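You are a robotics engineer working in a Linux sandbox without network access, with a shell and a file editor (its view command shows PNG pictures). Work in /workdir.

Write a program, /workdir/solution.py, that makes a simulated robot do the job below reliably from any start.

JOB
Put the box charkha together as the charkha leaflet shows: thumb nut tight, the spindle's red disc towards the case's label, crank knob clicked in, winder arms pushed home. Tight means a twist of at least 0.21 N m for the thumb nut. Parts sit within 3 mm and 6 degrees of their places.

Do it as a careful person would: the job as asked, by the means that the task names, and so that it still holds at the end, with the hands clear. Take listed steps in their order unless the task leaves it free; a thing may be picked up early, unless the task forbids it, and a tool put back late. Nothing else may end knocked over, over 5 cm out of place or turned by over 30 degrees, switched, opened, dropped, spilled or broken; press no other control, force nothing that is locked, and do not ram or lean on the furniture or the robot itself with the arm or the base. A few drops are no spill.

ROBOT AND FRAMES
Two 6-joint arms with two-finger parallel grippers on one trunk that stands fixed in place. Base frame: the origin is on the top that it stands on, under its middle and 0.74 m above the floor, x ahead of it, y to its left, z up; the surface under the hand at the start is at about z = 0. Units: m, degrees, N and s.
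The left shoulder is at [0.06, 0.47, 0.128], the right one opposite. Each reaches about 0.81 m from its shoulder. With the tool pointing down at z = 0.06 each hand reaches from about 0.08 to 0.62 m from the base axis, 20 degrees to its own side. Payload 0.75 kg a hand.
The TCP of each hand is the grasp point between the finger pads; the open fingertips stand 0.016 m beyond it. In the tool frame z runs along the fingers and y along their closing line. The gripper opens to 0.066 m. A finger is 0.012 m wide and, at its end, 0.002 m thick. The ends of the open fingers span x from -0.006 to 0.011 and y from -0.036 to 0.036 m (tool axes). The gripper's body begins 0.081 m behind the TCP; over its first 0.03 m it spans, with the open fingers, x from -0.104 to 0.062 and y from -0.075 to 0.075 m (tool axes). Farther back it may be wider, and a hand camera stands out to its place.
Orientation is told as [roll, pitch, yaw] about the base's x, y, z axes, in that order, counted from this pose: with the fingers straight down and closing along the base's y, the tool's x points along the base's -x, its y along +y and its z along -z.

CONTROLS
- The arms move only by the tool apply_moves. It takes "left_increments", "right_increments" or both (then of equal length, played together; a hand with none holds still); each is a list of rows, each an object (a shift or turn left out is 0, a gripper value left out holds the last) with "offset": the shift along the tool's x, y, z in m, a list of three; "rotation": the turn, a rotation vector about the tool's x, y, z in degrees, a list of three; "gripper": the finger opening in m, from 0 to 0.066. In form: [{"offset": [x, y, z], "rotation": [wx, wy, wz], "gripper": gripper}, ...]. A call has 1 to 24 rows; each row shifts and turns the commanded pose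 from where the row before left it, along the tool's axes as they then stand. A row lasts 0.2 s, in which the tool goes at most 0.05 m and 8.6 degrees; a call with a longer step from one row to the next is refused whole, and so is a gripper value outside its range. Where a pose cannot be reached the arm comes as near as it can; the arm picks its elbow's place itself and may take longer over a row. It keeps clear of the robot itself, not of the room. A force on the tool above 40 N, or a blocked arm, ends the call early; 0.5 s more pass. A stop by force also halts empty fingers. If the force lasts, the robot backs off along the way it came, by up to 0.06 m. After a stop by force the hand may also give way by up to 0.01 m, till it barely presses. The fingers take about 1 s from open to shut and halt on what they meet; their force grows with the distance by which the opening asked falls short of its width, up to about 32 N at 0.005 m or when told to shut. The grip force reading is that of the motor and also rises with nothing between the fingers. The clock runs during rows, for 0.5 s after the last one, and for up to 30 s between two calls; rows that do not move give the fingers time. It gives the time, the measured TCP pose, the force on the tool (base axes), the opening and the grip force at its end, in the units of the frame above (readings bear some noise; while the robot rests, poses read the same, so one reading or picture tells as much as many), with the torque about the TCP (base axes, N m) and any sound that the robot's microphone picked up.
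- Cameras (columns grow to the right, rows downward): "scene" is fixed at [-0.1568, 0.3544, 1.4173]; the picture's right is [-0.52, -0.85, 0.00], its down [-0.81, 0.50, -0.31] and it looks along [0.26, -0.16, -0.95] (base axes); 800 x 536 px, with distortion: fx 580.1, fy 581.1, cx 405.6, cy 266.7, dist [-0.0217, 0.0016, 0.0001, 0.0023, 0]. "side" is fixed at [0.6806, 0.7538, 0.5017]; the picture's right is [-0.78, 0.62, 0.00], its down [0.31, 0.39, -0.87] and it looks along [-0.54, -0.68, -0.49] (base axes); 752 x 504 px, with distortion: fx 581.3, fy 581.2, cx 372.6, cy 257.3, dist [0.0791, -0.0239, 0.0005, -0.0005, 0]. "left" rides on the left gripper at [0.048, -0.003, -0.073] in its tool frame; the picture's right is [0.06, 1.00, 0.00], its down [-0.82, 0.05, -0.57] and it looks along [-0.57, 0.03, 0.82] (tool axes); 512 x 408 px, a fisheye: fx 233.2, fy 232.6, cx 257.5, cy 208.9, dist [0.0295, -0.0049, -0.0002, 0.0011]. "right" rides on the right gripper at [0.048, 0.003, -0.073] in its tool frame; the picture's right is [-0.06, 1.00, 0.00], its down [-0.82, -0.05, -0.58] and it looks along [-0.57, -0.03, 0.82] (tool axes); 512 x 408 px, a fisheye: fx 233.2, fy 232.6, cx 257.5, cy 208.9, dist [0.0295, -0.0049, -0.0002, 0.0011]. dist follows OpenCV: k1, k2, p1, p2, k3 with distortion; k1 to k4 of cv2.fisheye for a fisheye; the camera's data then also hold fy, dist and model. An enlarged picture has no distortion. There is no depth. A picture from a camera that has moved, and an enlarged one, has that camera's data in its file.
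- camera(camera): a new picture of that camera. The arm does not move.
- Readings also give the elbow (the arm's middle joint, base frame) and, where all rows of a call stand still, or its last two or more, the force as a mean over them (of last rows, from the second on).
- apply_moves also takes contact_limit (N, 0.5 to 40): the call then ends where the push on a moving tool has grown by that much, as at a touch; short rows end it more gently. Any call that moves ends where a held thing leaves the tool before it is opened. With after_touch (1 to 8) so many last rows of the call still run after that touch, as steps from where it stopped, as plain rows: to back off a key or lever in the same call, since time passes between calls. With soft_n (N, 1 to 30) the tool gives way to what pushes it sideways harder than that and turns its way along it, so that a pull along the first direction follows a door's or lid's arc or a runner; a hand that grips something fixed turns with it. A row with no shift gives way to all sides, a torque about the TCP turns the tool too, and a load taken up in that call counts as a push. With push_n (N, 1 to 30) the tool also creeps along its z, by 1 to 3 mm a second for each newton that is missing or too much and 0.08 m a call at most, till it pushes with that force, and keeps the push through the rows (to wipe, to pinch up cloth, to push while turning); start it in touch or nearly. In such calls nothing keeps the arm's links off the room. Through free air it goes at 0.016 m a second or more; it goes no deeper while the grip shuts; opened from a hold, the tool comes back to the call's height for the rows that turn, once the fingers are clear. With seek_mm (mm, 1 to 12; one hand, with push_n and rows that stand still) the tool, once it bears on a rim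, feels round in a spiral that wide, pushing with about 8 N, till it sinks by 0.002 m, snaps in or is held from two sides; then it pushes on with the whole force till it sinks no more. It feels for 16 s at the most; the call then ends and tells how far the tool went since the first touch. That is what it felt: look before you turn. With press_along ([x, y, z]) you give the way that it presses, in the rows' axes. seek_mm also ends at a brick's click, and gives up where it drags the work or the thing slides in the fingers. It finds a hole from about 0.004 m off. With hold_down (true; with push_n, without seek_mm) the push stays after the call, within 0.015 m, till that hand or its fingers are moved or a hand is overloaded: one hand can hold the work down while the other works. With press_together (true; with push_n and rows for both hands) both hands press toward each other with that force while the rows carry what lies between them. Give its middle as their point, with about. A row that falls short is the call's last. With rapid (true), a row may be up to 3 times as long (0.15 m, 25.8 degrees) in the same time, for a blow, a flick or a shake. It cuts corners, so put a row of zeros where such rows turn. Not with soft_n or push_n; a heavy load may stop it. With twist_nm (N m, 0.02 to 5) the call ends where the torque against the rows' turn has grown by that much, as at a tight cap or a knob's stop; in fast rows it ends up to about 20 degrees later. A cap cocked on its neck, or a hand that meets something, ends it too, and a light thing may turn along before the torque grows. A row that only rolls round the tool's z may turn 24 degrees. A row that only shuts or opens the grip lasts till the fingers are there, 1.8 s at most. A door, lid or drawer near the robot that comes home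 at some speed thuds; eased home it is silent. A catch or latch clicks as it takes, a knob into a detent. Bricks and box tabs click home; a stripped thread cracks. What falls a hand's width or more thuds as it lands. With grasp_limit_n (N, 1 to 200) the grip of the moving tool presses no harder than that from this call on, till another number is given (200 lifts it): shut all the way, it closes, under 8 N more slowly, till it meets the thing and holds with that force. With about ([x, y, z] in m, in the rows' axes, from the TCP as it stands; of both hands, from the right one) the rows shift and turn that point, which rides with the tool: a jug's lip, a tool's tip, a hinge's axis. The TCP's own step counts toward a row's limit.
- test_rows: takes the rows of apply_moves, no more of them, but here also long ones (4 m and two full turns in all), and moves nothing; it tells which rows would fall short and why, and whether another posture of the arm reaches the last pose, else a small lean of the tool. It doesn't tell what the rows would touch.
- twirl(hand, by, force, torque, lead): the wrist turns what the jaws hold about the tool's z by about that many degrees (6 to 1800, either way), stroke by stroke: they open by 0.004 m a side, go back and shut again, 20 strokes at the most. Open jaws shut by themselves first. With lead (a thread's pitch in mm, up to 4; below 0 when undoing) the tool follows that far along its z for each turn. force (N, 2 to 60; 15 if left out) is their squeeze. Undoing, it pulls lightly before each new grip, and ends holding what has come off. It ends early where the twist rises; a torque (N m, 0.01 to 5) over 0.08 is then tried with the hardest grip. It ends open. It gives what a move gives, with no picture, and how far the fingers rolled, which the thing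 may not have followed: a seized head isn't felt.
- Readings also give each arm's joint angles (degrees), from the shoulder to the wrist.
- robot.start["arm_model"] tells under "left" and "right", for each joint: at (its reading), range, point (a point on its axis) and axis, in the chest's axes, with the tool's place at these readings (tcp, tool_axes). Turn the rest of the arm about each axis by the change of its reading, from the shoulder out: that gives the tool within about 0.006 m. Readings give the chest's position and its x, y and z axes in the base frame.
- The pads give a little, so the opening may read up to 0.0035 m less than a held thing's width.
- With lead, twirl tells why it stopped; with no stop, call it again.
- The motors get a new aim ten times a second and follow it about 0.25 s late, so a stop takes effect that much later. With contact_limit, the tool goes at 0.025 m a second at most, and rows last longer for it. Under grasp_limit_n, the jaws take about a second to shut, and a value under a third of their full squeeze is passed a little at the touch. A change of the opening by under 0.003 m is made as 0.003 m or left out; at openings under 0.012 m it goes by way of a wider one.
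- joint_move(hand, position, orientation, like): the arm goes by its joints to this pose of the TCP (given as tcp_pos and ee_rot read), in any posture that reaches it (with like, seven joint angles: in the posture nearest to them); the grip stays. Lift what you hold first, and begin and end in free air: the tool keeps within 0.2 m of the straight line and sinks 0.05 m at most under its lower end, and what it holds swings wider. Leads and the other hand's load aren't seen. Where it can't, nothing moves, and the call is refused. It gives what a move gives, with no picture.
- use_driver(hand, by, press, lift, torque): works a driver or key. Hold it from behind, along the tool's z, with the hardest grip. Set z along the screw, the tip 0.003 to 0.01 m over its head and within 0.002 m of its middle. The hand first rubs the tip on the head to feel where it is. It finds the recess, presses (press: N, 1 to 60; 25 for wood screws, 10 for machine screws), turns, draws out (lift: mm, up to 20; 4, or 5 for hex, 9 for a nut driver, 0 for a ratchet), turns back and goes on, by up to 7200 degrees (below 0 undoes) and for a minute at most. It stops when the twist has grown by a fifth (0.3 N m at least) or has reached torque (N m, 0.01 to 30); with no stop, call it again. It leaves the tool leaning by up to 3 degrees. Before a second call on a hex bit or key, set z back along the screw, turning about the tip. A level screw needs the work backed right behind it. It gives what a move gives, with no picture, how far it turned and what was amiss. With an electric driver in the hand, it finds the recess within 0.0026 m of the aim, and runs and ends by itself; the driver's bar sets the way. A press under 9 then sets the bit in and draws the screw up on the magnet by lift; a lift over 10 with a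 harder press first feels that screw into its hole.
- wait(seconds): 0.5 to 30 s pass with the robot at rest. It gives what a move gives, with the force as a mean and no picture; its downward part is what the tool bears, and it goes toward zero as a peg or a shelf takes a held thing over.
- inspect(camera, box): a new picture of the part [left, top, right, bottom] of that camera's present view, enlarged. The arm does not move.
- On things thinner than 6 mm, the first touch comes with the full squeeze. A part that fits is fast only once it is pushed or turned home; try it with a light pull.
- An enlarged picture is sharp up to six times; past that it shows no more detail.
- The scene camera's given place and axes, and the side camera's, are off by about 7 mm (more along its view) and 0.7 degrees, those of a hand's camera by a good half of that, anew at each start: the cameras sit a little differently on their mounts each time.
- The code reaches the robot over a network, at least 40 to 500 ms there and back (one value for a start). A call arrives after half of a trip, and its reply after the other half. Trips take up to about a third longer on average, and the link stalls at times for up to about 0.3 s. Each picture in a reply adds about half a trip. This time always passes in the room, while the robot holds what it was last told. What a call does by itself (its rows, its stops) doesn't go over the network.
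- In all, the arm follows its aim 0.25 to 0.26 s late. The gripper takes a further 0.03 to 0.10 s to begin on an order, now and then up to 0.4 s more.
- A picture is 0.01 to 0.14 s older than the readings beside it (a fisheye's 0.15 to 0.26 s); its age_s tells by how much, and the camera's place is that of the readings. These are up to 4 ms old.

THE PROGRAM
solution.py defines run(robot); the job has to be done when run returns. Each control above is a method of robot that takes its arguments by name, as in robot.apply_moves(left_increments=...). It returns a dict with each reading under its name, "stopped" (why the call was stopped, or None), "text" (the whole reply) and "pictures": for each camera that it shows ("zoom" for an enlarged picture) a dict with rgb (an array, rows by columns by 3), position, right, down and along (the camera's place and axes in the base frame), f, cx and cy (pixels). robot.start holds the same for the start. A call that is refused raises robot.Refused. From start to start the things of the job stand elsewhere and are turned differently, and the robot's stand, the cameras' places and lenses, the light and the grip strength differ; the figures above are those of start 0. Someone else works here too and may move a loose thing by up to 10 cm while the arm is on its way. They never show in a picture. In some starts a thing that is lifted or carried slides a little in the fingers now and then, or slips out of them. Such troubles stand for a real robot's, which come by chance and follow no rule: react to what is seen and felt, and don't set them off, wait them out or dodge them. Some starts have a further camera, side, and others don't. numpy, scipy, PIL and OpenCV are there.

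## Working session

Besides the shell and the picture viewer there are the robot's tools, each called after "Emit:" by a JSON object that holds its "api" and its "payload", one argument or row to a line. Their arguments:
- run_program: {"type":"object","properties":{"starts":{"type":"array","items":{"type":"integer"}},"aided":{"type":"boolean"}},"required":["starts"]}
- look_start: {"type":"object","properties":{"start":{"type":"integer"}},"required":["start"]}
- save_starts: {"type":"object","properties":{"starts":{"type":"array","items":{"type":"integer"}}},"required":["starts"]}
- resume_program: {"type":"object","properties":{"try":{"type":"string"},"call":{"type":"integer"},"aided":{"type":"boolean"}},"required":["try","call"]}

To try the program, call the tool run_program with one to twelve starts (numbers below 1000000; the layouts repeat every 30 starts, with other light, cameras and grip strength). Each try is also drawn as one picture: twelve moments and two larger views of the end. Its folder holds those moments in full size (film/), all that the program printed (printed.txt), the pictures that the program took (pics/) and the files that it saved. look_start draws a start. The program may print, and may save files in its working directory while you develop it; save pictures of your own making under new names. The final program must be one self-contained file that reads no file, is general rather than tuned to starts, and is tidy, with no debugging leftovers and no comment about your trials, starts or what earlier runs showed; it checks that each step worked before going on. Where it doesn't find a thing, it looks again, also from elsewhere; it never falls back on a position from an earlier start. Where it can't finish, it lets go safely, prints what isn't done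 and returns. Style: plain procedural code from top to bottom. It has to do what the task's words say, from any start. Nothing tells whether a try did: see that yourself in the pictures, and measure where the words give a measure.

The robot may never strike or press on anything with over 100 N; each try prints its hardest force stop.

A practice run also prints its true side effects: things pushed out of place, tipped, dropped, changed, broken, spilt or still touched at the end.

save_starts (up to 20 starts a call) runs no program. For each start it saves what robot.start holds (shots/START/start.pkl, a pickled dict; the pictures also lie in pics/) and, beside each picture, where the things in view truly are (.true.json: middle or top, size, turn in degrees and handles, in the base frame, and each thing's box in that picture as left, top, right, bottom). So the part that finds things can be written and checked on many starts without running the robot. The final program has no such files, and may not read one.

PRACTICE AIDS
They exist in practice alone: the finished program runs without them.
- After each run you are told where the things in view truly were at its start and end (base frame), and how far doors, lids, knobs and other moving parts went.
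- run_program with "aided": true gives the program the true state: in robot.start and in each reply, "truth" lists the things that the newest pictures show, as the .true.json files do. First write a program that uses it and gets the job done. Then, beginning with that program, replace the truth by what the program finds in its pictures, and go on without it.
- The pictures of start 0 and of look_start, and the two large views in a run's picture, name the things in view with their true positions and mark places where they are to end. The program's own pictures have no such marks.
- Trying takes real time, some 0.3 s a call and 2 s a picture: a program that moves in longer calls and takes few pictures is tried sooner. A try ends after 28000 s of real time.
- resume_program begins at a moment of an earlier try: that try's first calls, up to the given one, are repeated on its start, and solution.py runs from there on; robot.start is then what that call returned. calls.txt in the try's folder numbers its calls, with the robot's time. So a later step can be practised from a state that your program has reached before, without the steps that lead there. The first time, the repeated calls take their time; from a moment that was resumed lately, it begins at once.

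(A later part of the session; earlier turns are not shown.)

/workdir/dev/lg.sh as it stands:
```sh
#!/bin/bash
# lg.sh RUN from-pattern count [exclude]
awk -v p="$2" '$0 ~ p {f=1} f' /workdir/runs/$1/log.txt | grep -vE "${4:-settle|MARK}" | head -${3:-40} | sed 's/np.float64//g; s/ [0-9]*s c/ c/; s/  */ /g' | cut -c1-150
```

Emit:
{"api": "run_program", "payload": {
  "starts": [85,86,87,88,91,92,94,95,96,97,98,99]
}}

```text
start 85: the program ran to its end; ended at 1049 s after 697 calls; force stops 0; side effects: none; picture: runs/035_start85/film.png
truly, at the start (base frame, m): brass bush middle [0.065, 0.055, 0.006], turned -100.0 degrees; brass bush middle [0.451, 0.24, 0.006], turned 22.0 degrees; large wheel middle [0.198, -0.268, 0.016], turned 180.0 degrees; small wheel middle [0.377, -0.186, 0.02], turned -41.0 degrees; spindle holder middle [0.395, 0.247, 0.023], turned -90.0 degrees; spindle middle [0.374, 0.018, 0.021], turned -178.0 degrees; winder hub middle [0.271, 0.343, 0.021], turned 6.0 degrees; winder arm middle [0.069, 0.236, 0.02], turned -163.0 degrees; winder arm middle [0.236, 0.417, 0.02], turned -34.0 degrees; winder arm middle [0.427, 0.431, 0.02], turned -125.0 degrees; winder arm middle [0.377, 0.348, 0.02], turned -151.0 degrees; crank knob middle [0.452, 0.123, 0.009], turned -128.0 degrees; thumb nut middle [0.507, -0.171, 0.009], turned -12.0 degrees; spindle rest middle [0.375, -0.002, 0.013], turned -88.0 degrees; charkha case middle [0.25, 0.08, 0.043], turned -90.0 degrees; knob block middle [0.44, -0.045, 0.01], turned -90.0 degrees
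truly, at the end (base frame, m): brass bush middle [0.255, 0.1, 0.023], turned -160.0 degrees; brass bush middle [0.252, -0.027, 0.023], turned 54.0 degrees; large wheel middle [0.252, -0.026, 0.045], turned -143.0 degrees; small wheel middle [0.254, 0.101, 0.049], turned -6.0 degrees; spindle holder middle [0.256, 0.209, 0.04], turned -91.0 degrees; spindle middle [0.235, 0.236, 0.052], turned -91.0 degrees; winder hub middle [0.254, 0.101, 0.09], turned -89.0 degrees; winder arm middle [0.253, 0.153, 0.111], turned 92.0 degrees; winder arm middle [0.307, 0.101, 0.111], turned 0.0 degrees; winder arm middle [0.202, 0.101, 0.111], turned 179.0 degrees; winder arm middle [0.255, 0.049, 0.111], turned -90.0 degrees; crank knob middle [0.214, -0.055, 0.052], turned -9.0 degrees; thumb nut middle [0.256, 0.187, 0.037], turned 19.0 degrees; dobby lag middle [0.285, -0.428, 0.009], turned 0.0 degrees; dobby lag middle [0.285, -0.484, 0.009], turned 0.0 degrees; dobby lag middle [0.285, -0.372, 0.009], turned 0.0 degrees
Mishap: the small wheel is not where it was
The charkha is put together.

start 86: the program ran to its end; ended at 1053 s after 797 calls; force stops 0; side effects: none; picture: runs/035_start86/film.png
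truly, at the start (base frame, m): brass bush middle [0.266, -0.239, 0.006], turned -37.0 degrees; brass bush middle [0.388, -0.331, 0.006], turned -61.0 degrees; large wheel middle [0.047, -0.252, 0.016], turned 12.0 degrees; small wheel middle [0.459, -0.235, 0.02], turned 28.0 degrees; spindle holder middle [0.016, 0.194, 0.023], turned -148.0 degrees; spindle middle [0.42, 0.055, 0.021], turned -156.0 degrees; winder hub middle [0.517, 0.34, 0.021], turned 12.0 degrees; winder arm middle [0.411, 0.354, 0.02], turned 53.0 degrees; winder arm middle [0.408, 0.205, 0.02], turned -23.0 degrees; winder arm middle [0.159, 0.301, 0.02], turned -135.0 degrees; winder arm middle [0.292, 0.363, 0.02], turned -93.0 degrees; crank knob middle [0.332, -0.277, 0.009], turned -46.0 degrees; thumb nut middle [0.369, -0.104, 0.009], turned -174.0 degrees; charkha case middle [0.25, 0.03, 0.043], turned -90.0 degrees; spindle rest middle [0.428, 0.037, 0.013], turned -66.0 degrees; knob block middle [0.44, -0.095, 0.01], turned -90.0 degrees
truly, at the end (base frame, m): brass bush middle [0.253, 0.053, 0.023], turned -7.0 degrees; brass bush middle [0.251, -0.075, 0.023], turned -31.0 degrees; large wheel middle [0.251, -0.074, 0.045], turned -140.0 degrees; small wheel middle [0.253, 0.053, 0.049], turned -76.0 degrees; spindle holder middle [0.253, 0.16, 0.04], turned -91.0 degrees; spindle middle [0.234, 0.186, 0.052], turned -91.0 degrees; winder hub middle [0.253, 0.052, 0.09], turned 179.0 degrees; winder arm middle [0.252, 0.0, 0.111], turned -90.0 degrees; winder arm middle [0.201, 0.053, 0.111], turned 179.0 degrees; winder arm middle [0.305, 0.051, 0.111], turned -2.0 degrees; winder arm middle [0.254, 0.104, 0.111], turned 89.0 degrees; crank knob middle [0.214, -0.105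, 0.052], turned -32.0 degrees; thumb nut middle [0.254, 0.139, 0.037], turned -165.0 degrees; dobby lag middle [0.285, -0.478, 0.009], turned 0.0 degrees; dobby lag middle [0.285, -0.422, 0.009], turned 0.0 degrees; dobby lag middle [0.285, -0.534, 0.009], turned 0.0 degrees
The charkha is put together.

start 87: the program ran to its end; ended at 1150 s after 936 calls; force stops 0; side effects: none; picture: runs/035_start87/film.png
truly, at the start (base frame, m): brass bush middle [0.131, 0.067, 0.006], turned -175.0 degrees; brass bush middle [0.41, -0.155, 0.006], turned 172.0 degrees; large wheel middle [0.143, -0.28, 0.016], turned -94.0 degrees; small wheel middle [0.48, -0.284, 0.02], turned -150.0 degrees; spindle holder middle [0.394, 0.456, 0.023], turned 118.0 degrees; spindle middle [0.384, 0.11, 0.021], turned -169.0 degrees; winder hub middle [0.339, 0.282, 0.021], turned -76.0 degrees; winder arm middle [0.177, 0.291, 0.02], turned 86.0 degrees; winder arm middle [0.411, 0.329, 0.02], turned -61.0 degrees; winder arm middle [0.237, 0.334, 0.02], turned 85.0 degrees; winder arm middle [0.116, 0.337, 0.02], turned -128.0 degrees; crank knob middle [0.435, -0.1, 0.009], turned 33.0 degrees; thumb nut middle [0.299, -0.202, 0.009], turned -106.0 degrees; charkha case middle [0.25, 0.03, 0.043], turned -90.0 degrees; knob block middle [0.391, -0.079, 0.01], turned -61.0 degrees; spindle rest middle [0.389, 0.09, 0.013], turned -79.0 degrees
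truly, at the end (base frame, m): brass bush middle [0.252, 0.052, 0.023], turned -82.0 degrees; brass bush middle [0.251, -0.075, 0.023], turned -161.0 degrees; large wheel middle [0.25, -0.074, 0.045], turned -141.0 degrees; small wheel middle [0.253, 0.053, 0.049], turned 103.0 degrees; spindle holder middle [0.253, 0.16, 0.04], turned -91.0 degrees; spindle middle [0.233, 0.186, 0.052], turned -91.0 degrees; winder hub middle [0.252, 0.053, 0.09], turned 178.0 degrees; winder arm middle [0.201, 0.054, 0.111], turned 178.0 degrees; winder arm middle [0.304, 0.051, 0.111], turned -2.0 degrees; winder arm middle [0.252, 0.001, 0.111], turned -89.0 degrees; winder arm middle [0.254, 0.105, 0.111], turned 89.0 degrees; crank knob middle [0.214, -0.105, 0.051], turned -82.0 degrees; thumb nut middle [0.254, 0.139, 0.037], turned -167.0 degrees; dobby lag middle [0.285, -0.422, 0.009], turned 0.0 degrees; dobby lag middle [0.285, -0.478, 0.009], turned 0.0 degrees; dobby lag middle [0.285, -0.534, 0.009], turned 0.0 degrees
Mishap: the right hand was stopped on its way (stopped in row 12 (right hand): the held thing left the tool; the commanded pose is now the measured one)
Mishap: the right hand was stopped on its way (stopped in row 5 (right hand): the held thing left the tool; the commanded pose is now the measured one)
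The charkha is put together.

start 88: the program ran to its end; ended at 1282 s after 807 calls; force stops 0; side effects: none; picture: runs/035_start88/film.png
truly, at the start (base frame, m): brass bush middle [0.503, 0.185, 0.006], turned 113.0 degrees; brass bush middle [0.351, -0.228, 0.006], turned -39.0 degrees; large wheel middle [0.235, -0.269, 0.016], turned -67.0 degrees; small wheel middle [0.495, -0.327, 0.02], turned -177.0 degrees; spindle holder middle [0.46, 0.27, 0.023], turned -136.0 degrees; spindle middle [0.427, 0.068, 0.021], turned 173.0 degrees; winder hub middle [0.346, 0.346, 0.021], turned -98.0 degrees; winder arm middle [0.197, 0.329, 0.02], turned 77.0 degrees; winder arm middle [0.437, 0.395, 0.02], turned -17.0 degrees; winder arm middle [0.501, 0.099, 0.02], turned -56.0 degrees; winder arm middle [0.178, 0.187, 0.02], turned -113.0 degrees; crank knob middle [0.477, -0.141, 0.009], turned -111.0 degrees; thumb nut middle [0.453, -0.237, 0.009], turned 80.0 degrees; charkha case middle [0.3, 0.03, 0.043], turned -90.0 degrees; spindle rest middle [0.425, 0.048, 0.013], turned -97.0 degrees; knob block middle [0.476, -0.097, 0.01], turned -103.0 degrees
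truly, at the end (base frame, m): brass bush middle [0.302, 0.05, 0.023], turned 142.0 degrees; brass bush middle [0.3, -0.077, 0.023], turned -27.0 degrees; large wheel middle [0.301, -0.076, 0.045], turned -141.0 degrees; small wheel middle [0.302, 0.051, 0.049], turned 68.0 degrees; spindle holder middle [0.302, 0.158, 0.04], turned -91.0 degrees; spindle middle [0.283, 0.185, 0.052], turned -90.0 degrees; winder hub middle [0.302, 0.05, 0.09], turned 178.0 degrees; winder arm middle [0.25, 0.052, 0.111], turned 178.0 degrees; winder arm middle [0.3, -0.002, 0.111], turned -91.0 degrees; winder arm middle [0.304, 0.102, 0.111], turned 88.0 degrees; winder arm middle [0.354, 0.048, 0.111], turned -3.0 degrees; crank knob middle [0.264, -0.107, 0.052], turned 17.0 degrees; thumb nut middle [0.303, 0.136, 0.037], turned 47.0 degrees; dobby lag middle [0.335, -0.478, 0.009], turned 0.0 degrees; dobby lag middle [0.335, -0.422, 0.009], turned 0.0 degrees; dobby lag middle [0.335, -0.534, 0.009], turned 0.0 degrees
The charkha is put together.

start 91: the program ran to its end; ended at 1252 s after 848 calls; force stops 0; side effects: none; picture: runs/035_start91/film.png
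truly, at the start (base frame, m): brass bush middle [0.509, 0.169, 0.006], turned 54.0 degrees; brass bush middle [0.128, 0.151, 0.006], turned 6.0 degrees; large wheel middle [0.152, -0.12, 0.016], turned -52.0 degrees; small wheel middle [0.379, -0.115, 0.02], turned -28.0 degrees; spindle holder middle [0.445, 0.352, 0.023], turned 175.0 degrees; spindle middle [0.43, 0.204, 0.021], turned -173.0 degrees; winder hub middle [0.49, 0.479, 0.021], turned -172.0 degrees; winder arm middle [0.271, 0.469, 0.02], turned -69.0 degrees; winder arm middle [0.475, 0.578, 0.02], turned 98.0 degrees; winder arm middle [0.197, 0.544, 0.02], turned 105.0 degrees; winder arm middle [0.396, 0.603, 0.02], turned 56.0 degrees; crank knob middle [0.414, 0.094, 0.009], turned 100.0 degrees; thumb nut middle [0.173, 0.087, 0.009], turned 128.0 degrees; charkha case middle [0.3, 0.18, 0.043], turned -90.0 degrees; knob block middle [0.49, 0.055, 0.01], turned -90.0 degrees; spindle rest middle [0.433, 0.185, 0.013], turned -83.0 degrees
truly, at the end (base frame, m): brass bush middle [0.3, 0.202, 0.023], turned 84.0 degrees; large wheel middle [0.3, 0.076, 0.045], turned -139.0 degrees; small wheel middle [0.3, 0.203, 0.049], turned -24.0 degrees; spindle holder middle [0.3, 0.31, 0.04], turned -90.0 degrees; spindle middle [0.28, 0.337, 0.052], turned -90.0 degrees; winder hub middle [0.3, 0.203, 0.09], turned 179.0 degrees; winder arm middle [0.3, 0.151, 0.111], turned -90.0 degrees; winder arm middle [0.3, 0.255, 0.111], turned 90.0 degrees; winder arm middle [0.352, 0.203, 0.111], turned -1.0 degrees; winder arm middle [0.248, 0.203, 0.111], turned 179.0 degrees; crank knob middle [0.264, 0.044, 0.052], turned -41.0 degrees; thumb nut middle [0.3, 0.289, 0.037], turned 151.0 degrees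; dobby lag middle [0.335, -0.44, 0.009], turned 0.0 degrees; dobby lag middle [0.335, -0.384, 0.009], turned 0.0 degrees; dobby lag middle [0.335, -0.328, 0.009], turned 0.0 degrees; dobby lag middle [0.335, -0.272, 0.009], turned 0.0 degrees
The charkha is put together.

start 92: the program ran to its end; ended at 1070 s after 742 calls; force stops 0; side effects: none; picture: runs/035_start92/film.png
truly, at the start (base frame, m): brass bush middle [0.375, 0.163, 0.006], turned -159.0 degrees; brass bush middle [0.338, -0.199, 0.006], turned -8.0 degrees; large wheel middle [0.077, -0.21, 0.016], turned 87.0 degrees; small wheel middle [0.446, -0.251, 0.02], turned -6.0 degrees; spindle holder middle [0.499, 0.315, 0.023], turned -48.0 degrees; spindle middle [0.395, 0.024, 0.021], turned 171.0 degrees; winder hub middle [0.403, 0.433, 0.021], turned -21.0 degrees; winder arm middle [0.083, 0.074, 0.02], turned 168.0 degrees; winder arm middle [0.337, 0.264, 0.02], turned -28.0 degrees; winder arm middle [0.183, 0.293, 0.02], turned 48.0 degrees; winder arm middle [0.31, 0.392, 0.02], turned -149.0 degrees; crank knob middle [0.46, 0.094, 0.009], turned -40.0 degrees; thumb nut middle [0.251, -0.232, 0.009], turned -37.0 degrees; spindle rest middle [0.392, 0.005, 0.013], turned -99.0 degrees; knob block middle [0.44, -0.095, 0.01], turned -90.0 degrees; charkha case middle [0.25, 0.03, 0.043], turned -90.0 degrees
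truly, at the end (base frame, m): brass bush middle [0.252, 0.048, 0.023], turned -173.0 degrees; brass bush middle [0.251, -0.078, 0.023], turned 23.0 degrees; large wheel middle [0.252, -0.079, 0.045], turned -140.0 degrees; small wheel middle [0.253, 0.048, 0.049], turned -110.0 degrees; spindle holder middle [0.253, 0.155, 0.04], turned -90.0 degrees; spindle middle [0.234, 0.182, 0.052], turned -90.0 degrees; winder hub middle [0.253, 0.048, 0.09], turned -90.0 degrees; winder arm middle [0.201, 0.049, 0.111], turned 179.0 degrees; winder arm middle [0.305, 0.048, 0.111], turned 0.0 degrees; winder arm middle [0.253, 0.1, 0.111], turned 90.0 degrees; winder arm middle [0.252, -0.004, 0.111], turned -91.0 degrees; crank knob middle [0.215, -0.109, 0.052], turned 44.0 degrees; thumb nut middle [0.253, 0.134, 0.037], turned -45.0 degrees; dobby lag middle [0.285, -0.422, 0.009], turned 0.0 degrees; dobby lag middle [0.285, -0.478, 0.009], turned 0.0 degrees; dobby lag middle [0.285, -0.534, 0.009], turned 0.0 degrees
Mishap: there is no clear way for the left hand
Mishap: the winder hub is not seen clearly
The charkha is put together.

start 94: the program ran to its end; ended at 1313 s after 904 calls; force stops 0; side effects: none; picture: runs/035_start94/film.png
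truly, at the start (base frame, m): brass bush middle [0.368, -0.251, 0.006], turned 103.0 degrees; brass bush middle [0.43, -0.131, 0.006], turned -152.0 degrees; large wheel middle [0.121, -0.291, 0.016], turned -63.0 degrees; small wheel middle [0.454, -0.298, 0.02], turned -169.0 degrees; spindle holder middle [0.244, 0.295, 0.023], turned 21.0 degrees; spindle middle [0.395, 0.072, 0.021], turned 158.0 degrees; winder hub middle [0.499, 0.294, 0.021], turned 37.0 degrees; winder arm middle [0.112, -0.016, 0.02], turned 97.0 degrees; winder arm middle [0.237, 0.383, 0.02], turned -30.0 degrees; winder arm middle [0.072, 0.321, 0.02], turned -39.0 degrees; winder arm middle [0.355, 0.365, 0.02], turned -14.0 degrees; crank knob middle [0.406, -0.044, 0.009], turned 93.0 degrees; thumb nut middle [0.366, -0.183, 0.009], turned -168.0 degrees; knob block middle [0.436, -0.069, 0.01], turned -94.0 degrees; spindle rest middle [0.388, 0.054, 0.013], turned -112.0 degrees; charkha case middle [0.25, 0.03, 0.043], turned -90.0 degrees
truly, at the end (base frame, m): brass bush middle [0.251, -0.073, 0.023], turned 127.0 degrees; brass bush middle [0.253, 0.054, 0.023], turned -128.0 degrees; large wheel middle [0.251, -0.073, 0.045], turned -141.0 degrees; small wheel middle [0.253, 0.054, 0.049], turned 24.0 degrees; spindle holder middle [0.254, 0.162, 0.04], turned -91.0 degrees; spindle middle [0.233, 0.189, 0.052], turned -91.0 degrees; winder hub middle [0.252, 0.054, 0.09], turned 177.0 degrees; winder arm middle [0.201, 0.056, 0.111], turned 178.0 degrees; winder arm middle [0.304, 0.052, 0.111], turned -2.0 degrees; winder arm middle [0.255, 0.106, 0.111], turned 88.0 degrees; winder arm middle [0.249, 0.002, 0.111], turned -94.0 degrees; crank knob middle [0.214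, -0.103, 0.052], turned -111.0 degrees; thumb nut middle [0.254, 0.14, 0.037], turned -159.0 degrees; dobby lag middle [0.285, -0.478, 0.009], turned 0.0 degrees; dobby lag middle [0.285, -0.422, 0.009], turned 0.0 degrees; dobby lag middle [0.285, -0.534, 0.009], turned 0.0 degrees
Mishap: the large wheel is not seen clearly
The charkha is put together.

start 95: the program ran to its end; ended at 1245 s after 969 calls; force stops 0; side effects: none; picture: runs/035_start95/film.png
truly, at the start (base frame, m): brass bush middle [0.179, 0.113, 0.006], turned 154.0 degrees; brass bush middle [0.429, -0.056, 0.006], turned 122.0 degrees; large wheel middle [0.132, -0.223, 0.016], turned 6.0 degrees; small wheel middle [0.364, -0.27, 0.02], turned 103.0 degrees; spindle holder middle [0.465, 0.398, 0.023], turned 5.0 degrees; spindle middle [0.421, 0.103, 0.021], turned -179.0 degrees; winder hub middle [0.028, 0.281, 0.021], turned -121.0 degrees; winder arm middle [0.125, 0.031, 0.02], turned 130.0 degrees; winder arm middle [0.447, 0.3, 0.02], turned -135.0 degrees; winder arm middle [0.142, 0.294, 0.02], turned -126.0 degrees; winder arm middle [0.363, 0.397, 0.02], turned 81.0 degrees; crank knob middle [0.515, 0.19, 0.009], turned 116.0 degrees; thumb nut middle [0.435, -0.143, 0.009], turned 21.0 degrees; charkha case middle [0.3, 0.08, 0.043], turned -90.0 degrees; knob block middle [0.49, -0.045, 0.01], turned -90.0 degrees; spindle rest middle [0.422, 0.083, 0.013], turned -89.0 degrees
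truly, at the end (base frame, m): brass bush middle [0.315, 0.091, 0.023], turned 120.0 degrees; brass bush middle [0.306, -0.036, 0.023], turned 137.0 degrees; large wheel middle [0.307, -0.036, 0.045], turned -145.0 degrees; small wheel middle [0.315, 0.091, 0.049], turned 136.0 degrees; spindle holder middle [0.322, 0.199, 0.04], turned -94.0 degrees; spindle middle [0.304, 0.227, 0.052], turned -94.0 degrees; winder hub middle [0.315, 0.091, 0.09], turned -3.0 degrees; winder arm middle [0.312, 0.039, 0.111], turned -93.0 degrees; winder arm middle [0.263, 0.094, 0.111], turned 176.0 degrees; winder arm middle [0.367, 0.088, 0.111], turned -4.0 degrees; winder arm middle [0.316, 0.143, 0.111], turned 89.0 degrees; crank knob middle [0.267, -0.063, 0.052], turned 35.0 degrees; thumb nut middle [0.321, 0.177, 0.037], turned 10.0 degrees; dobby lag middle [0.335, -0.428, 0.009], turned 0.0 degrees; dobby lag middle [0.335, -0.484, 0.009], turned 0.0 degrees; dobby lag middle [0.335, -0.372, 0.009], turned 0.0 degrees
Mishap: the thumb nut is not where it was
Mishap: the thumb nut is not held as it should be
Mishap: there is no clear way for the right hand
Mishap: the right hand was stopped on its way (stopped in row 5 (right hand): the held thing left the tool; the commanded pose is now the measured one)
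The charkha is put together.

start 96: the program ran to its end; ended at 1087 s after 753 calls; force stops 0; side effects: none; picture: runs/035_start96/film.png
truly, at the start (base frame, m): brass bush middle [0.091, 0.081, 0.006], turned -163.0 degrees; brass bush middle [0.419, -0.094, 0.006], turned -34.0 degrees; large wheel middle [0.207, -0.211, 0.016], turned -89.0 degrees; small wheel middle [0.364, -0.244, 0.02], turned -76.0 degrees; spindle holder middle [0.448, 0.264, 0.023], turned -111.0 degrees; spindle middle [0.466, 0.072, 0.021], turned -174.0 degrees; winder hub middle [0.433, 0.365, 0.021], turned 108.0 degrees; winder arm middle [0.553, 0.39, 0.02], turned 149.0 degrees; winder arm middle [0.316, 0.34, 0.02], turned -131.0 degrees; winder arm middle [0.215, 0.404, 0.02], turned 98.0 degrees; winder arm middle [0.512, 0.156, 0.02], turned -85.0 degrees; crank knob middle [0.403, 0.022, 0.009], turned 70.0 degrees; thumb nut middle [0.166, 0.023, 0.009], turned 156.0 degrees; dobby lag middle [0.335, -0.484, 0.009], turned 0.0 degrees; dobby lag middle [0.335, -0.428, 0.009], turned 0.0 degrees; dobby lag middle [0.335, -0.54, 0.009], turned 0.0 degrees
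truly, at the end (base frame, m): brass bush middle [0.3, 0.103, 0.023], turned 158.0 degrees; brass bush middle [0.3, -0.024, 0.023], turned -14.0 degrees; large wheel middle [0.3, -0.024, 0.045], turned -140.0 degrees; small wheel middle [0.3, 0.103, 0.049], turned -39.0 degrees; spindle holder middle [0.3, 0.212, 0.04], turned -90.0 degrees; spindle middle [0.28, 0.238, 0.052], turned -90.0 degrees; winder hub middle [0.3, 0.103, 0.09], turned -1.0 degrees; winder arm middle [0.352, 0.102, 0.111], turned -1.0 degrees; winder arm middle [0.3, 0.155, 0.111], turned 91.0 degrees; winder arm middle [0.248, 0.104, 0.111], turned 179.0 degrees; winder arm middle [0.301, 0.05, 0.111], turned -89.0 degrees; crank knob middle [0.264, -0.055, 0.052], turned 57.0 degrees; thumb nut middle [0.3, 0.189, 0.037], turned 48.0 degrees; dobby lag middle [0.335, -0.428, 0.009], turned 0.0 degrees; dobby lag middle [0.335, -0.484, 0.009], turned 0.0 degrees; dobby lag middle [0.335, -0.372, 0.009], turned 0.0 degrees
The charkha is put together.

start 97: the program ran to its end; ended at 1096 s after 729 calls; force stops 0; side effects: none; picture: runs/035_start97/film.png
truly, at the start (base frame, m): brass bush middle [0.333, -0.242, 0.006], turned 48.0 degrees; brass bush middle [0.465, -0.026, 0.006], turned -18.0 degrees; large wheel middle [0.093, -0.268, 0.016], turned 164.0 degrees; small wheel middle [0.504, -0.317, 0.02], turned 152.0 degrees; spindle holder middle [0.402, 0.204, 0.023], turned 11.0 degrees; spindle middle [0.423, 0.063, 0.021], turned -158.0 degrees; winder hub middle [0.481, 0.391, 0.021], turned 8.0 degrees; winder arm middle [0.095, 0.164, 0.02], turned -133.0 degrees; winder arm middle [0.105, 0.269, 0.02], turned -134.0 degrees; winder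 arm middle [0.281, 0.384, 0.02], turned -20.0 degrees; winder arm middle [0.114, 0.002, 0.02], turned 129.0 degrees; crank knob middle [0.438, -0.138, 0.009], turned 0.0 degrees; thumb nut middle [0.37, -0.055, 0.009], turned 141.0 degrees; knob block middle [0.44, -0.095, 0.01], turned -90.0 degrees; spindle rest middle [0.431, 0.045, 0.013], turned -68.0 degrees; charkha case middle [0.25, 0.03, 0.043], turned -90.0 degrees
truly, at the end (base frame, m): brass bush middle [0.25, -0.074, 0.023], turned 77.0 degrees; brass bush middle [0.251, 0.053, 0.023], turned 57.0 degrees; large wheel middle [0.25, -0.073, 0.045], turned -140.0 degrees; small wheel middle [0.251, 0.053, 0.049], turned 40.0 degrees; spindle holder middle [0.251, 0.161, 0.04], turned -90.0 degrees; spindle middle [0.233, 0.187, 0.052], turned -90.0 degrees; winder hub middle [0.251, 0.053, 0.09], turned -91.0 degrees; winder arm middle [0.25, 0.001, 0.111], turned -91.0 degrees; winder arm middle [0.252, 0.105, 0.111], turned 89.0 degrees; winder arm middle [0.199, 0.054, 0.111], turned 178.0 degrees; winder arm middle [0.303, 0.052, 0.111], turned -1.0 degrees; crank knob middle [0.214, -0.104, 0.052], turned -30.0 degrees; thumb nut middle [0.252, 0.139, 0.037], turned -159.0 degrees; dobby lag middle [0.285, -0.478, 0.009], turned 0.0 degrees; dobby lag middle [0.285, -0.422, 0.009], turned 0.0 degrees; dobby lag middle [0.285, -0.534, 0.009], turned 0.0 degrees
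Mishap: the thumb nut is not where it was
The charkha is put together.

start 98: the program ran to its end; ended at 1117 s after 705 calls; force stops 0; side effects: none; picture: runs/035_start98/film.png
truly, at the start (base frame, m): brass bush middle [0.459, 0.097, 0.006], turned 6.0 degrees; brass bush middle [0.368, -0.113, 0.006], turned 13.0 degrees; large wheel middle [0.256, -0.308, 0.016], turned 22.0 degrees; small wheel middle [0.513, -0.3, 0.02], turned 64.0 degrees; spindle holder middle [0.402, 0.187, 0.023], turned -4.0 degrees; spindle middle [0.377, 0.065, 0.021], turned -169.0 degrees; winder hub middle [0.496, 0.407, 0.021], turned 163.0 degrees; winder arm middle [0.322, 0.393, 0.02], turned -142.0 degrees; winder arm middle [0.223, 0.319, 0.02], turned -165.0 degrees; winder arm middle [0.412, 0.276, 0.02], turned 176.0 degrees; winder arm middle [0.311, 0.286, 0.02], turned -99.0 degrees; crank knob middle [0.37, -0.042, 0.009], turned 129.0 degrees; thumb nut middle [0.375, -0.294, 0.009], turned 107.0 degrees; spindle rest middle [0.382, 0.045, 0.013], turned -79.0 degrees; knob block middle [0.44, -0.095, 0.01], turned -90.0 degrees; charkha case middle [0.25, 0.03, 0.043], turned -90.0 degrees
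truly, at the end (base frame, m): brass bush middle [0.253, 0.05, 0.023], turned 34.0 degrees; brass bush middle [0.251, -0.077, 0.023], turned 37.0 degrees; large wheel middle [0.251, -0.077, 0.045], turned -143.0 degrees; small wheel middle [0.253, 0.05, 0.049], turned -98.0 degrees; spindle holder middle [0.253, 0.158, 0.04], turned -91.0 degrees; spindle middle [0.234, 0.184, 0.052], turned -90.0 degrees; winder hub middle [0.253, 0.05, 0.09], turned 88.0 degrees; winder arm middle [0.251, -0.002, 0.111], turned -92.0 degrees; winder arm middle [0.201, 0.051, 0.111], turned 178.0 degrees; winder arm middle [0.254, 0.101, 0.111], turned 88.0 degrees; winder arm middle [0.304, 0.048, 0.111], turned -2.0 degrees; crank knob middle [0.213, -0.106, 0.052], turned 36.0 degrees; thumb nut middle [0.254, 0.136, 0.037], turned 144.0 degrees; dobby lag middle [0.285, -0.478, 0.009], turned 0.0 degrees; dobby lag middle [0.285, -0.422, 0.009], turned 0.0 degrees; dobby lag middle [0.285, -0.534, 0.009], turned 0.0 degrees
Mishap: the right hand was stopped on its way (stopped in row 16 (right hand): the held thing left the tool; the commanded pose is now the measured one)
Mishap: the left hand was stopped on its way (stopped in row 9 (left hand): the held thing left the tool; the commanded pose is now the measured one)
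The charkha is put together.

start 99: the program ran to its end; ended at 1490 s after 1127 calls; force stops 0; side effects: none; picture: runs/035_start99/film.png
truly, at the start (base frame, m): brass bush middle [0.472, -0.161, 0.006], turned 16.0 degrees; brass bush middle [0.146, -0.079, 0.006], turned 138.0 degrees; large wheel middle [0.221, -0.277, 0.016], turned -59.0 degrees; small wheel middle [0.383, -0.242, 0.02], turned -97.0 degrees; spindle holder middle [0.442, 0.242, 0.023], turned -101.0 degrees; spindle middle [0.475, 0.067, 0.021], turned 150.0 degrees; winder hub middle [0.334, 0.444, 0.021], turned -97.0 degrees; winder arm middle [0.098, 0.273, 0.02], turned -108.0 degrees; winder arm middle [0.133, 0.058, 0.02], turned -88.0 degrees; winder arm middle [0.521, 0.329, 0.02], turned 165.0 degrees; winder arm middle [0.286, 0.339, 0.02], turned 91.0 degrees; crank knob middle [0.402, -0.318, 0.009], turned -176.0 degrees; thumb nut middle [0.594, -0.25, 0.009], turned -139.0 degrees; charkha case middle [0.3, 0.03, 0.043], turned -90.0 degrees; knob block middle [0.49, -0.095, 0.01], turned -90.0 degrees; spindle rest middle [0.465, 0.05, 0.013], turned -120.0 degrees
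truly, at the end (base frame, m): brass bush middle [0.301, 0.052, 0.023], turned 38.0 degrees; brass bush middle [0.301, -0.074, 0.023], turned 158.0 degrees; large wheel middle [0.301, -0.074, 0.045], turned -143.0 degrees; small wheel middle [0.301, 0.052, 0.049], turned 68.0 degrees; spindle holder middle [0.302, 0.161, 0.04], turned -90.0 degrees; spindle middle [0.282, 0.187, 0.052], turned -90.0 degrees; winder hub middle [0.302, 0.052, 0.09], turned 180.0 degrees; winder arm middle [0.354, 0.052, 0.111], turned 0.0 degrees; winder arm middle [0.301, 0.104, 0.111], turned 92.0 degrees; winder arm middle [0.302, 0.0, 0.111], turned -90.0 degrees; winder arm middle [0.25, 0.052, 0.111], turned -180.0 degrees; crank knob middle [0.262, -0.104, 0.052], turned 27.0 degrees; thumb nut middle [0.302, 0.138, 0.037], turned -1.0 degrees; dobby lag middle [0.335, -0.422, 0.009], turned 0.0 degrees; dobby lag middle [0.335, -0.478, 0.009], turned 0.0 degrees; dobby lag middle [0.335, -0.534, 0.009], turned 0.0 degrees
Mishap: the right hand was stopped on its way (stopped in row 5 (right hand): the held thing left the tool; the commanded pose is now the measured one)
Mishap: the large wheel does not go on
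Mishap: the case is not seen clearly
The charkha is put together.
```

```bash
cd /workdir; python3 - <<'E'
import glob,re,numpy as np
for f in sorted(glob.glob('runs/035_*/log.txt')):
    T=open(f).read()
    tw=[np.array([float(x) for x in m.split()]) for m in re.findall(r'twists \[(.*?)\]',T,re.S)]
    best=[max((t[1:]+t[:-1])/2) if len(t)>1 else 0 for t in tw]
    R=open(f.replace('log.txt','replies.txt')).read()
    heard=re.findall(r'heard[^\n]*',R)
    from collections import Counter
    print(f[5:16],'twists',np.round(best,2),'last',np.round(tw[-1][-3:],2),dict(Counter(h[6:40] for h in heard)),re.findall(r'cpu (\d+)',T)[-1])
E
```

```text
035_start85 twists [0.21 0.34] last [0.22 0.4  0.29] {' snap': 1} 136
035_start86 twists [0.21 0.26 0.24 0.25 0.24] last [0.02 0.14 0.3 ] {' snap': 1} 123
035_start87 twists [0.2  0.26 0.3 ] last [-0.02  0.08  0.26] {' snap': 1} 135
035_start88 twists [0.12 0.33] last [0.28 0.3  0.36] {' snap': 1} 119
035_start91 twists [0.16 0.34] last [0.29 0.3  0.39] {' snap': 1} 117
035_start92 twists [0.12 0.35] last [0.   0.35 0.35] {' snap': 1} 146
035_start94 twists [0.21 0.34] last [0.27 0.34 0.34] {' snap': 1} 140
035_start95 twists [0.   0.13 0.32] last [0.14 0.29 0.35] {' snap': 1} 153
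035_start96 twists [0.2  0.32] last [0.22 0.31 0.33] {' snap': 1} 125
035_start97 twists [0.13 0.36] last [0.29 0.3  0.41] {' snap': 1} 136
035_start98 twists [0.17 0.32] last [0.22 0.25 0.39] {' snap': 1} 135
035_start99 twists [0.12 0.36] last [0.25 0.34 0.39] {' snap': 1} 173
```

View /workdir/runs/035_start95/film.png

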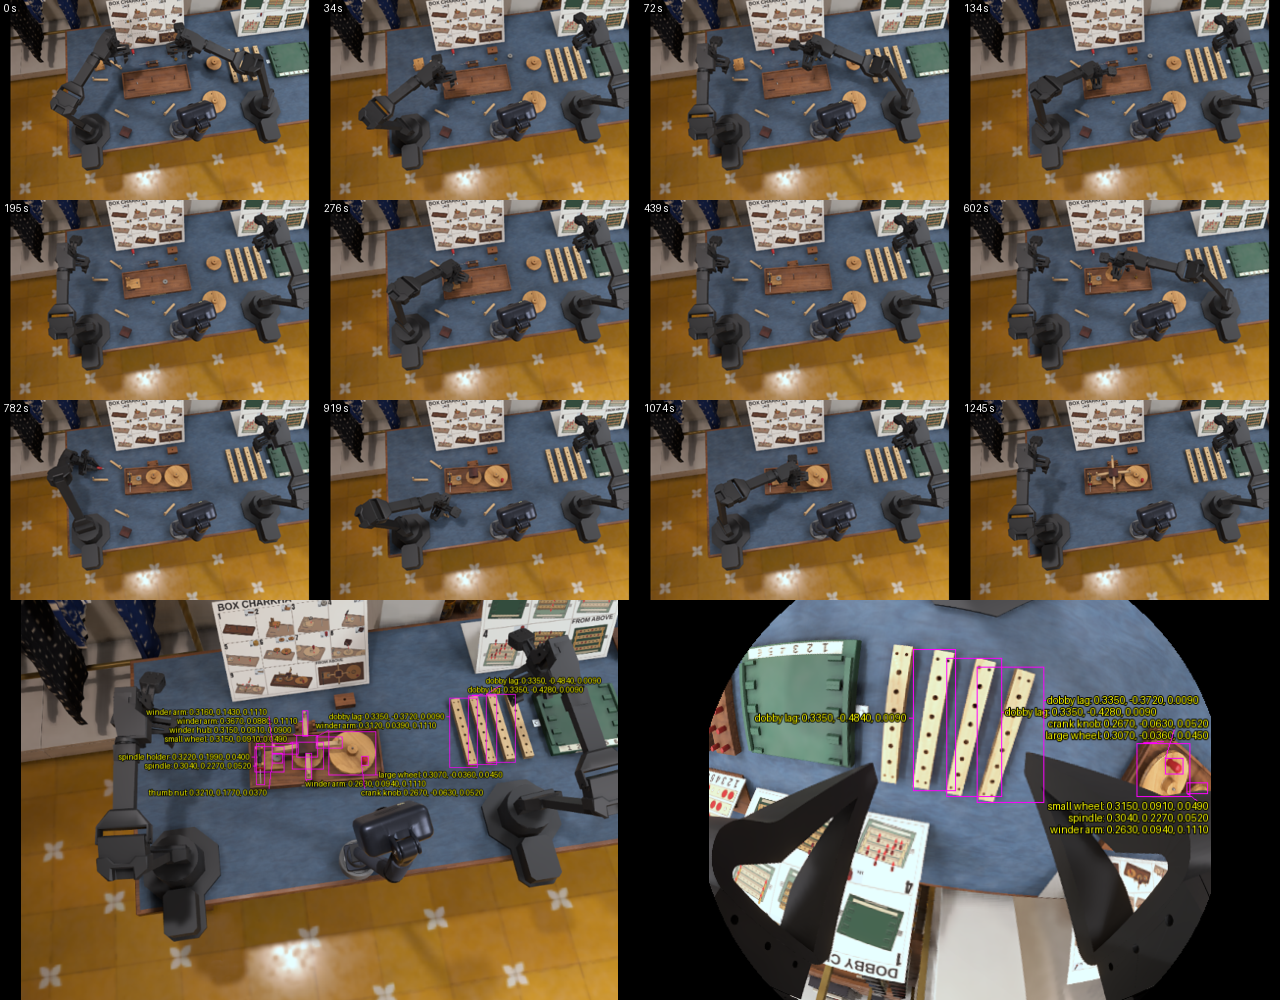

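```bash
cd /workdir; grep -A1 "twists" runs/035_start86/log.txt | grep -v "^--" | sed 's/  */ /g' | cut -c1-200; grep -A1 "twists" runs/035_start87/log.txt | grep -v "^--" | sed 's/  */ /g' | cut -c1-200
```

```text
[p52 876s c187] twists [0. 0.18 0.24] 0.07 26.40
[p53 887s c192] case 0.91 [ 1.75 -1.02 -0.44] [ 0.09 -0.55 -0.47]
[p55 933s c215] twists [0. 0.17 0.13 0.11 0.05 0.09 0.22 0.29 0.21 0.22 0.12 0.13 0.1 0.07 0.19 0.27 0.16] 0.07 26.90
[p56 942s c219] case 0.92 [-0.52 -0.25 0.67] [-0.35 0.07 -0.03]
[p58 989s c242] twists [0. 0.21 0.15 0.11 0.05 0.01 0.1 0.25 0.21 0.21 0.15 0.14 0.07 0.02 0.16 0.28 0.21] 0.07 26.90
[p59 998s c246] case 0.93 [ 0.08 0.18 -0.23] [-0. 0.01 -0.03]
[p61 1042s c269] twists [ 0. 0.26 0.16 0.12 0.09 0.07 -0.04 0.13 0.31 0.19 0.2 0.16 0.09 0.02 0.07 0.2 0.2 ] 0.07 26.90
[p62 1051s c273] case 0.93 [0.83 0.88 0.23] [ 0.04 -0.03 -0.15]
[p64 1102s c296] twists [0. 0.28 0.19 0.19 0.11 0.08 0.04 0.1 0.23 0.22 0.26 0.12 0.15 0.13 0.02 0.14 0.3 ] 0.07 26.40
[p65 1110s c300] case 0.94 [ 0.32 -0.01 0.02] [ 0.02 0.07 -0.14]
[p52 858s c187] twists [0. 0.19 0.21] 0.06 26.40
[p53 869s c192] case 0.89 [ 0.51 -0.39 -0.3 ] [ 0. -0.47 -0.53]
[p55 921s c215] twists [ 0. 0.21 0.27 0.2 0.11 0.06 -0.04 0.11 0.24 0.23 0.19 0.16 0.11 0.03 0.01 0.16 0.35] 0.06 26.60
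[p56 932s c219] case 0.90 [0.36 0.41 0.54] [-0.13 -0.11 -0.11]
[p58 977s c242] twists [ 0. 0.31 0.17 0.23 0.09 0.13 0.02 0.04 0.2 0.33 0.27 0.23 0.12 0.05 -0.02 0.08 0.26] 0.06 26.40
[p59 986s c246] case 0.90 [ 0.47 0.17 -0.25] [-0.01 -0.05 -0.19]
```

```bash
cd /workdir; for s in 92 94 99; do echo == $s; grep -vE "settle|MARK" runs/035_start$s/log.txt | grep -B6 -A2 TROUBLE | sed 's/np.float64//g; s/ [0-9]*s c/ c/; s/  */ /g' | cut -c1-140; done
```

```text
== 92
[p127 c430] slip on 7.24 [ 0.1 0.23 10.36] [ 0.9 -1.5 1.3]
[p127 c431] home -1.03 [-0.41 -0.07 -1.03] [ 0.7 -2.3 6.8]
[p128 c435] case 0.92 [0.47 1.29 0.03] [-0.11 0.05 -0.08]
[p129 c436] part winder hub 0.88 [-0.33 -1.15 -1.45] [ 0.73 -0.08 -0.06]
[p129 c436] SEATED winder hub 0.88 [-1.16 0.29 -1.45] [-0.06 -0.73 -0.05]
[p129 c445] plan winder arm 4.08 left [0.42 0.13 0. ] width 8 depth 0.45 least 3.00 tilt 37.50
[p129 c445] TROUBLE there is no clear way for the left hand
[p129 c445] plan winder arm 0.21 left goal width 12.20 depth 0.15 least 3.00 tilt 0.00
[p130 c448] look winder arm [1.76 0.94 0.73 0.62 1.73 0.94] [-0.01 0.25 -0.81] [ 0.23 -0.03 -0.01]
--
[p175 c551] part winder hub 0.00 [0. 0. 0.] [ 0. 0. -0.]
[p175 c551] part winder hub 0.01 [ 0. -0.02 -0. ] [ 0. -0. 0.34]
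[p175 c551] part winder hub 0.00 [0. 0. 0.] [ 0. 0. -0.]
[p175 c551] part winder hub 0.00 [-0.01 0.03 0. ] [ 0. 0. -0.55]
[p175 c551] part winder hub 0.01 [-0.01 -0.01 -0. ] [-0. -0. -0.43]
[p175 c551] part winder hub 0.00 [ 0.06 -0. -0. ] [-0. 0. 2.22]
[p175 c551] TROUBLE the winder hub is not seen clearly
[p177 c560] case again [(0.7175395205013029), (0.7406528112955211)] [ 0. 0. -0.]
[p178 c565] grip winder arm 0.92 [ 0.01 0.03 -0.25] [-0.1 0.16 -0.04] w 10.60
== 94
[p114 c443] look crank knob [1.77 0.89 0.38 0.21 1.74 0.86] [-0.63 -0.51 0.18] [1.37 0.83 0.32]
[p114 c446] at grasp [-0.28 0.35 -0.33]
[p115 c450] grip crank knob 0.85 [-0.21 -1.32 0.52] [-0.03 -1. 0.68] w 16.40
[p117 c455] grip crank knob 0.64 [ 0.24 -0.01 -0.41] [-0.06 0. -0.02] w 16.40
[p117 c455] case 0.85 [-1.75 -1.57 0.06] [-0.33 -0.56 0.07]
[p118 c456] part large wheel 0.30 [-0.43 -1.84 -0.75] [ 0.71 -0.58 -1.52]
[p118 c456] TROUBLE the large wheel is not seen clearly
[p120 c465] case again [(0.8424415563510049), (0.8444980294591945)] [0. 0. 0.]
[p121 c470] grip crank knob 0.78 [ 1.86 -0.07 1.83] [ 0.15 -0.67 -0.26] w 16.50
== 99
[p37 c93] SEATED spindle holder 0.71 [-0.56 0.25 -0.16] [-0.02 0.09 0.17]
[p37 c93] plan thumb nut 1.61 right [0.27 0. 0.02] width 27.70 depth 0.00 least 3.00 tilt 7.50
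[p38 c98] look thumb nut [1.28 0.62] [ 0.21 0.93 -0.91] [-0.01 -0.02 -0.31]
[p38 c100] at grasp [ 1.48 -0.89 0.13]
[p39 c104] grip thumb nut 0.55 [-0.21 -0.48 -0.28] [-0.14 -0.18 -0. ] w 26.90
[p39 c105] cut short right stopped in row 5 (right hand): the held thing left the tool; the commanded pose is now the measured one []
[p39 c105] TROUBLE the right hand was stopped on its way (stopped in row 5 (right hand): the held thing left the tool; the commanded pose is
[p41 c111] found thumb nut 0.93 [ 0.58 -0.25 0. ] 0.00
[p41 c111] plan thumb nut 1.61 right [0.27 0. 0.02] width 27.70 depth 0.00 least 3.00 tilt 7.50
--
[p167 c549] case 0.85 [-1.95 -0.51 -0.28] [-0.08 0.24 -0.04]
[p167 c549] change [-2.14 -0.6 -0.46] [0.04 0.19 0.05]
[p169 c553] grip large wheel 0.72 [-0.07 0.03 -0.08] [0.07 0.15 0.04] w 27.20
[p169 c553] case 0.88 [ 0.19 -0.37 -0.08] [-0.03 -0.01 -0.04]
[p169 c553] change [ 0.11 -0.36 -0.16] [-0.05 -0.18 -0.01]
[p169 c554] slip on 2.51 [-3.58 2.37 35.65] [-1.7 -1.7 7.8]
[p169 c556] TROUBLE the large wheel does not go on
[p170 c560] grip large wheel 0.84 [ 0.3 -0.1 -0.33] [-0.26 -0.37 -0.1 ] w 27.20
[p170 c563] set down [ 0.4 0.58 -0.22]
--
[p203 c660] slip on 0.37 [ 0.13 2.57 37.85] [-0.6 -2.7 11.5]
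[p205 c666] grip large wheel 0.79 [-0.05 0.06 0.04] [-0.18 -0.45 0.16] w 27.20
[p206 c667] case 0.96 [ 2.45 -0.87 3.8 ] [ 0.26 -0.45 -0.43]
[p206 c667] change [3.02 0.15 3.06] [-0.44 0.5 0.1 ]
[p208 c674] grip large wheel 0.83 [ 0.08 -0.03 -0. ] [0.1 0.03 0.11] w 27.20
[p208 c674] case 0.42 [-1.59 0.05 0.12] [0.01 0.18 0.08]
[p208 c674] TROUBLE the case is not seen clearly
[p210 c682] case again [(0.7751888057067116), (0.8197293258048245)] [-0. -0. -0.]
[p211 c687] grip large wheel 0.82 [-0.1 -0.02 -0.42] [ 0. 0.02 -0.28] w 27.20
```

```bash
cd /workdir; dev/lg.sh 035_start99 "plan large" 175 "settle|MARK|change|  part" | grep -E "slip on|plan|TROUBLE|SEATED|home|set down" | head -30; python3 - <<'E'
import glob,re,numpy as np
o=[]
for f in sorted(glob.glob('runs/0[23][1-9]_*/log.txt')):
    if int(f[5:8])<27: continue
    T=open(f).read()
    tw=[np.array([float(x) for x in m.split()]) for m in re.findall(r'twists \[(.*?)\]',T,re.S)]
    best=[max((t[1:]+t[:-1])/2) if len(t)>1 else 0 for t in tw]
    if best: o.append((round(max(best),2),f[14:16]))
print(sorted(o)[:14],len(o))
E
```

```text
[p111 c386] plan large wheel 0.11 right goal width 30.60 depth 0.00 least 3.00 tilt 0.10
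[p120 c414] slip on 1.40 [ 0.84 0.01 36.8 ] [-1.3 -0.9 11.7]
[p127 c434] slip on 1.61 [-0.15 -0.28 36.59] [-0.4 -2. 12. ]
[p134 c455] slip on 1.75 [ 1.17 -0.79 36.45] [-0.9 -1.6 11.6]
[p141 c476] slip on 1.76 [-1.96 0.8 36.43] [-1.1 -1.8 11.9]
[p148 c495] slip on 2.04 [ 0.32 1.53 36.15] [-1.3 -1.3 11. ]
[p155 c515] slip on 2.17 [-0.36 0.39 36.03] [-1.5 0.7 10.1]
[p162 c535] slip on 2.05 [ 2.14 -1.41 36.17] [-0.2 -1.1 11.4]
[p169 c554] slip on 2.51 [-3.58 2.37 35.65] [-1.7 -1.7 7.8]
[p169 c556] TROUBLE the large wheel does not go on
[p170 c563] set down [ 0.4 0.58 -0.22]
[p173 c571] plan large wheel 0.31 right goal width 30.60 depth 0.00 least 3.00 tilt 14.92
[p182 c601] slip on 2.24 [-0.27 2.01 35.94] [ 0.6 -1.4 6.8]
[p189 c620] slip on 2.72 [-0.33 1.53 35.46] [-0.1 -1.1 9.4]
[p196 c641] slip on 2.60 [ 0.62 0.6 35.59] [ 1.1 -1.6 8.5]
[p203 c660] slip on 0.37 [ 0.13 2.57 37.85] [-0.6 -2.7 11.5]
[p208 c674] TROUBLE the case is not seen clearly
[p211 c689] set down [ 0.19 -0.07 -1.02]
[p214 c697] plan large wheel 0.42 right goal width 30.60 depth 0.00 least 3.00 tilt 14.90
[p223 c725] slip on 6.37 [-0.03 0.6 31.83] [ 0.4 -0.3 0.8]
[p223 c727] home 0.27 [-0.03 -0.09 0.27] [-0.2 0.6 8.7]
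[p225 c732] SEATED large wheel 0.68 [ 0.32 1.12 -0.06] [-0.23 0.44 -0.05]
[p227 c736] plan crank knob 2.42 right goal width 17.80 depth 0.27 least 3.00 tilt 41.35
[p241 c767] slip on 6.85 [-0.16 0.72 3.15] [0.8 0.9 0.2]
[p241 c768] home 0.65 [-0.35 0.2 0.65] [3.1 2.4 9. ]
[p244 c778] SEATED crank knob 0.76 [-1.8 -0.48 1.48] [-0.11 0.5 0.26]
[p244 c839] plan winder arm 2.50 left [0.45 0.4 0. ] width 8 depth 0.30 least 3.00 tilt 22.50
[p247 c857] set down [-0.5 -0.14 0.8 ]
[p248 c861] plan winder hub 0.01 left goal width 50 depth 0.00 least 3.00 tilt 0.00
[p255 c884] slip on 6.18 [-0.16 0.25 11.42] [-0.2 -0.7 0.7]
[(np.float64(0.26), '86'), (np.float64(0.27), '80'), (np.float64(0.3), '71'), (np.float64(0.3), '87'), (np.float64(0.31), '58'), (np.float64(0.31), '66'), (np.float64(0.31), '67'), (np.float64(0.32), '53'), (np.float64(0.32), '61'), (np.float64(0.32), '62'), (np.float64(0.32), '64'), (np.float64(0.32), '68'), (np.float64(0.32), '77'), (np.float64(0.32), '95')] 45
```

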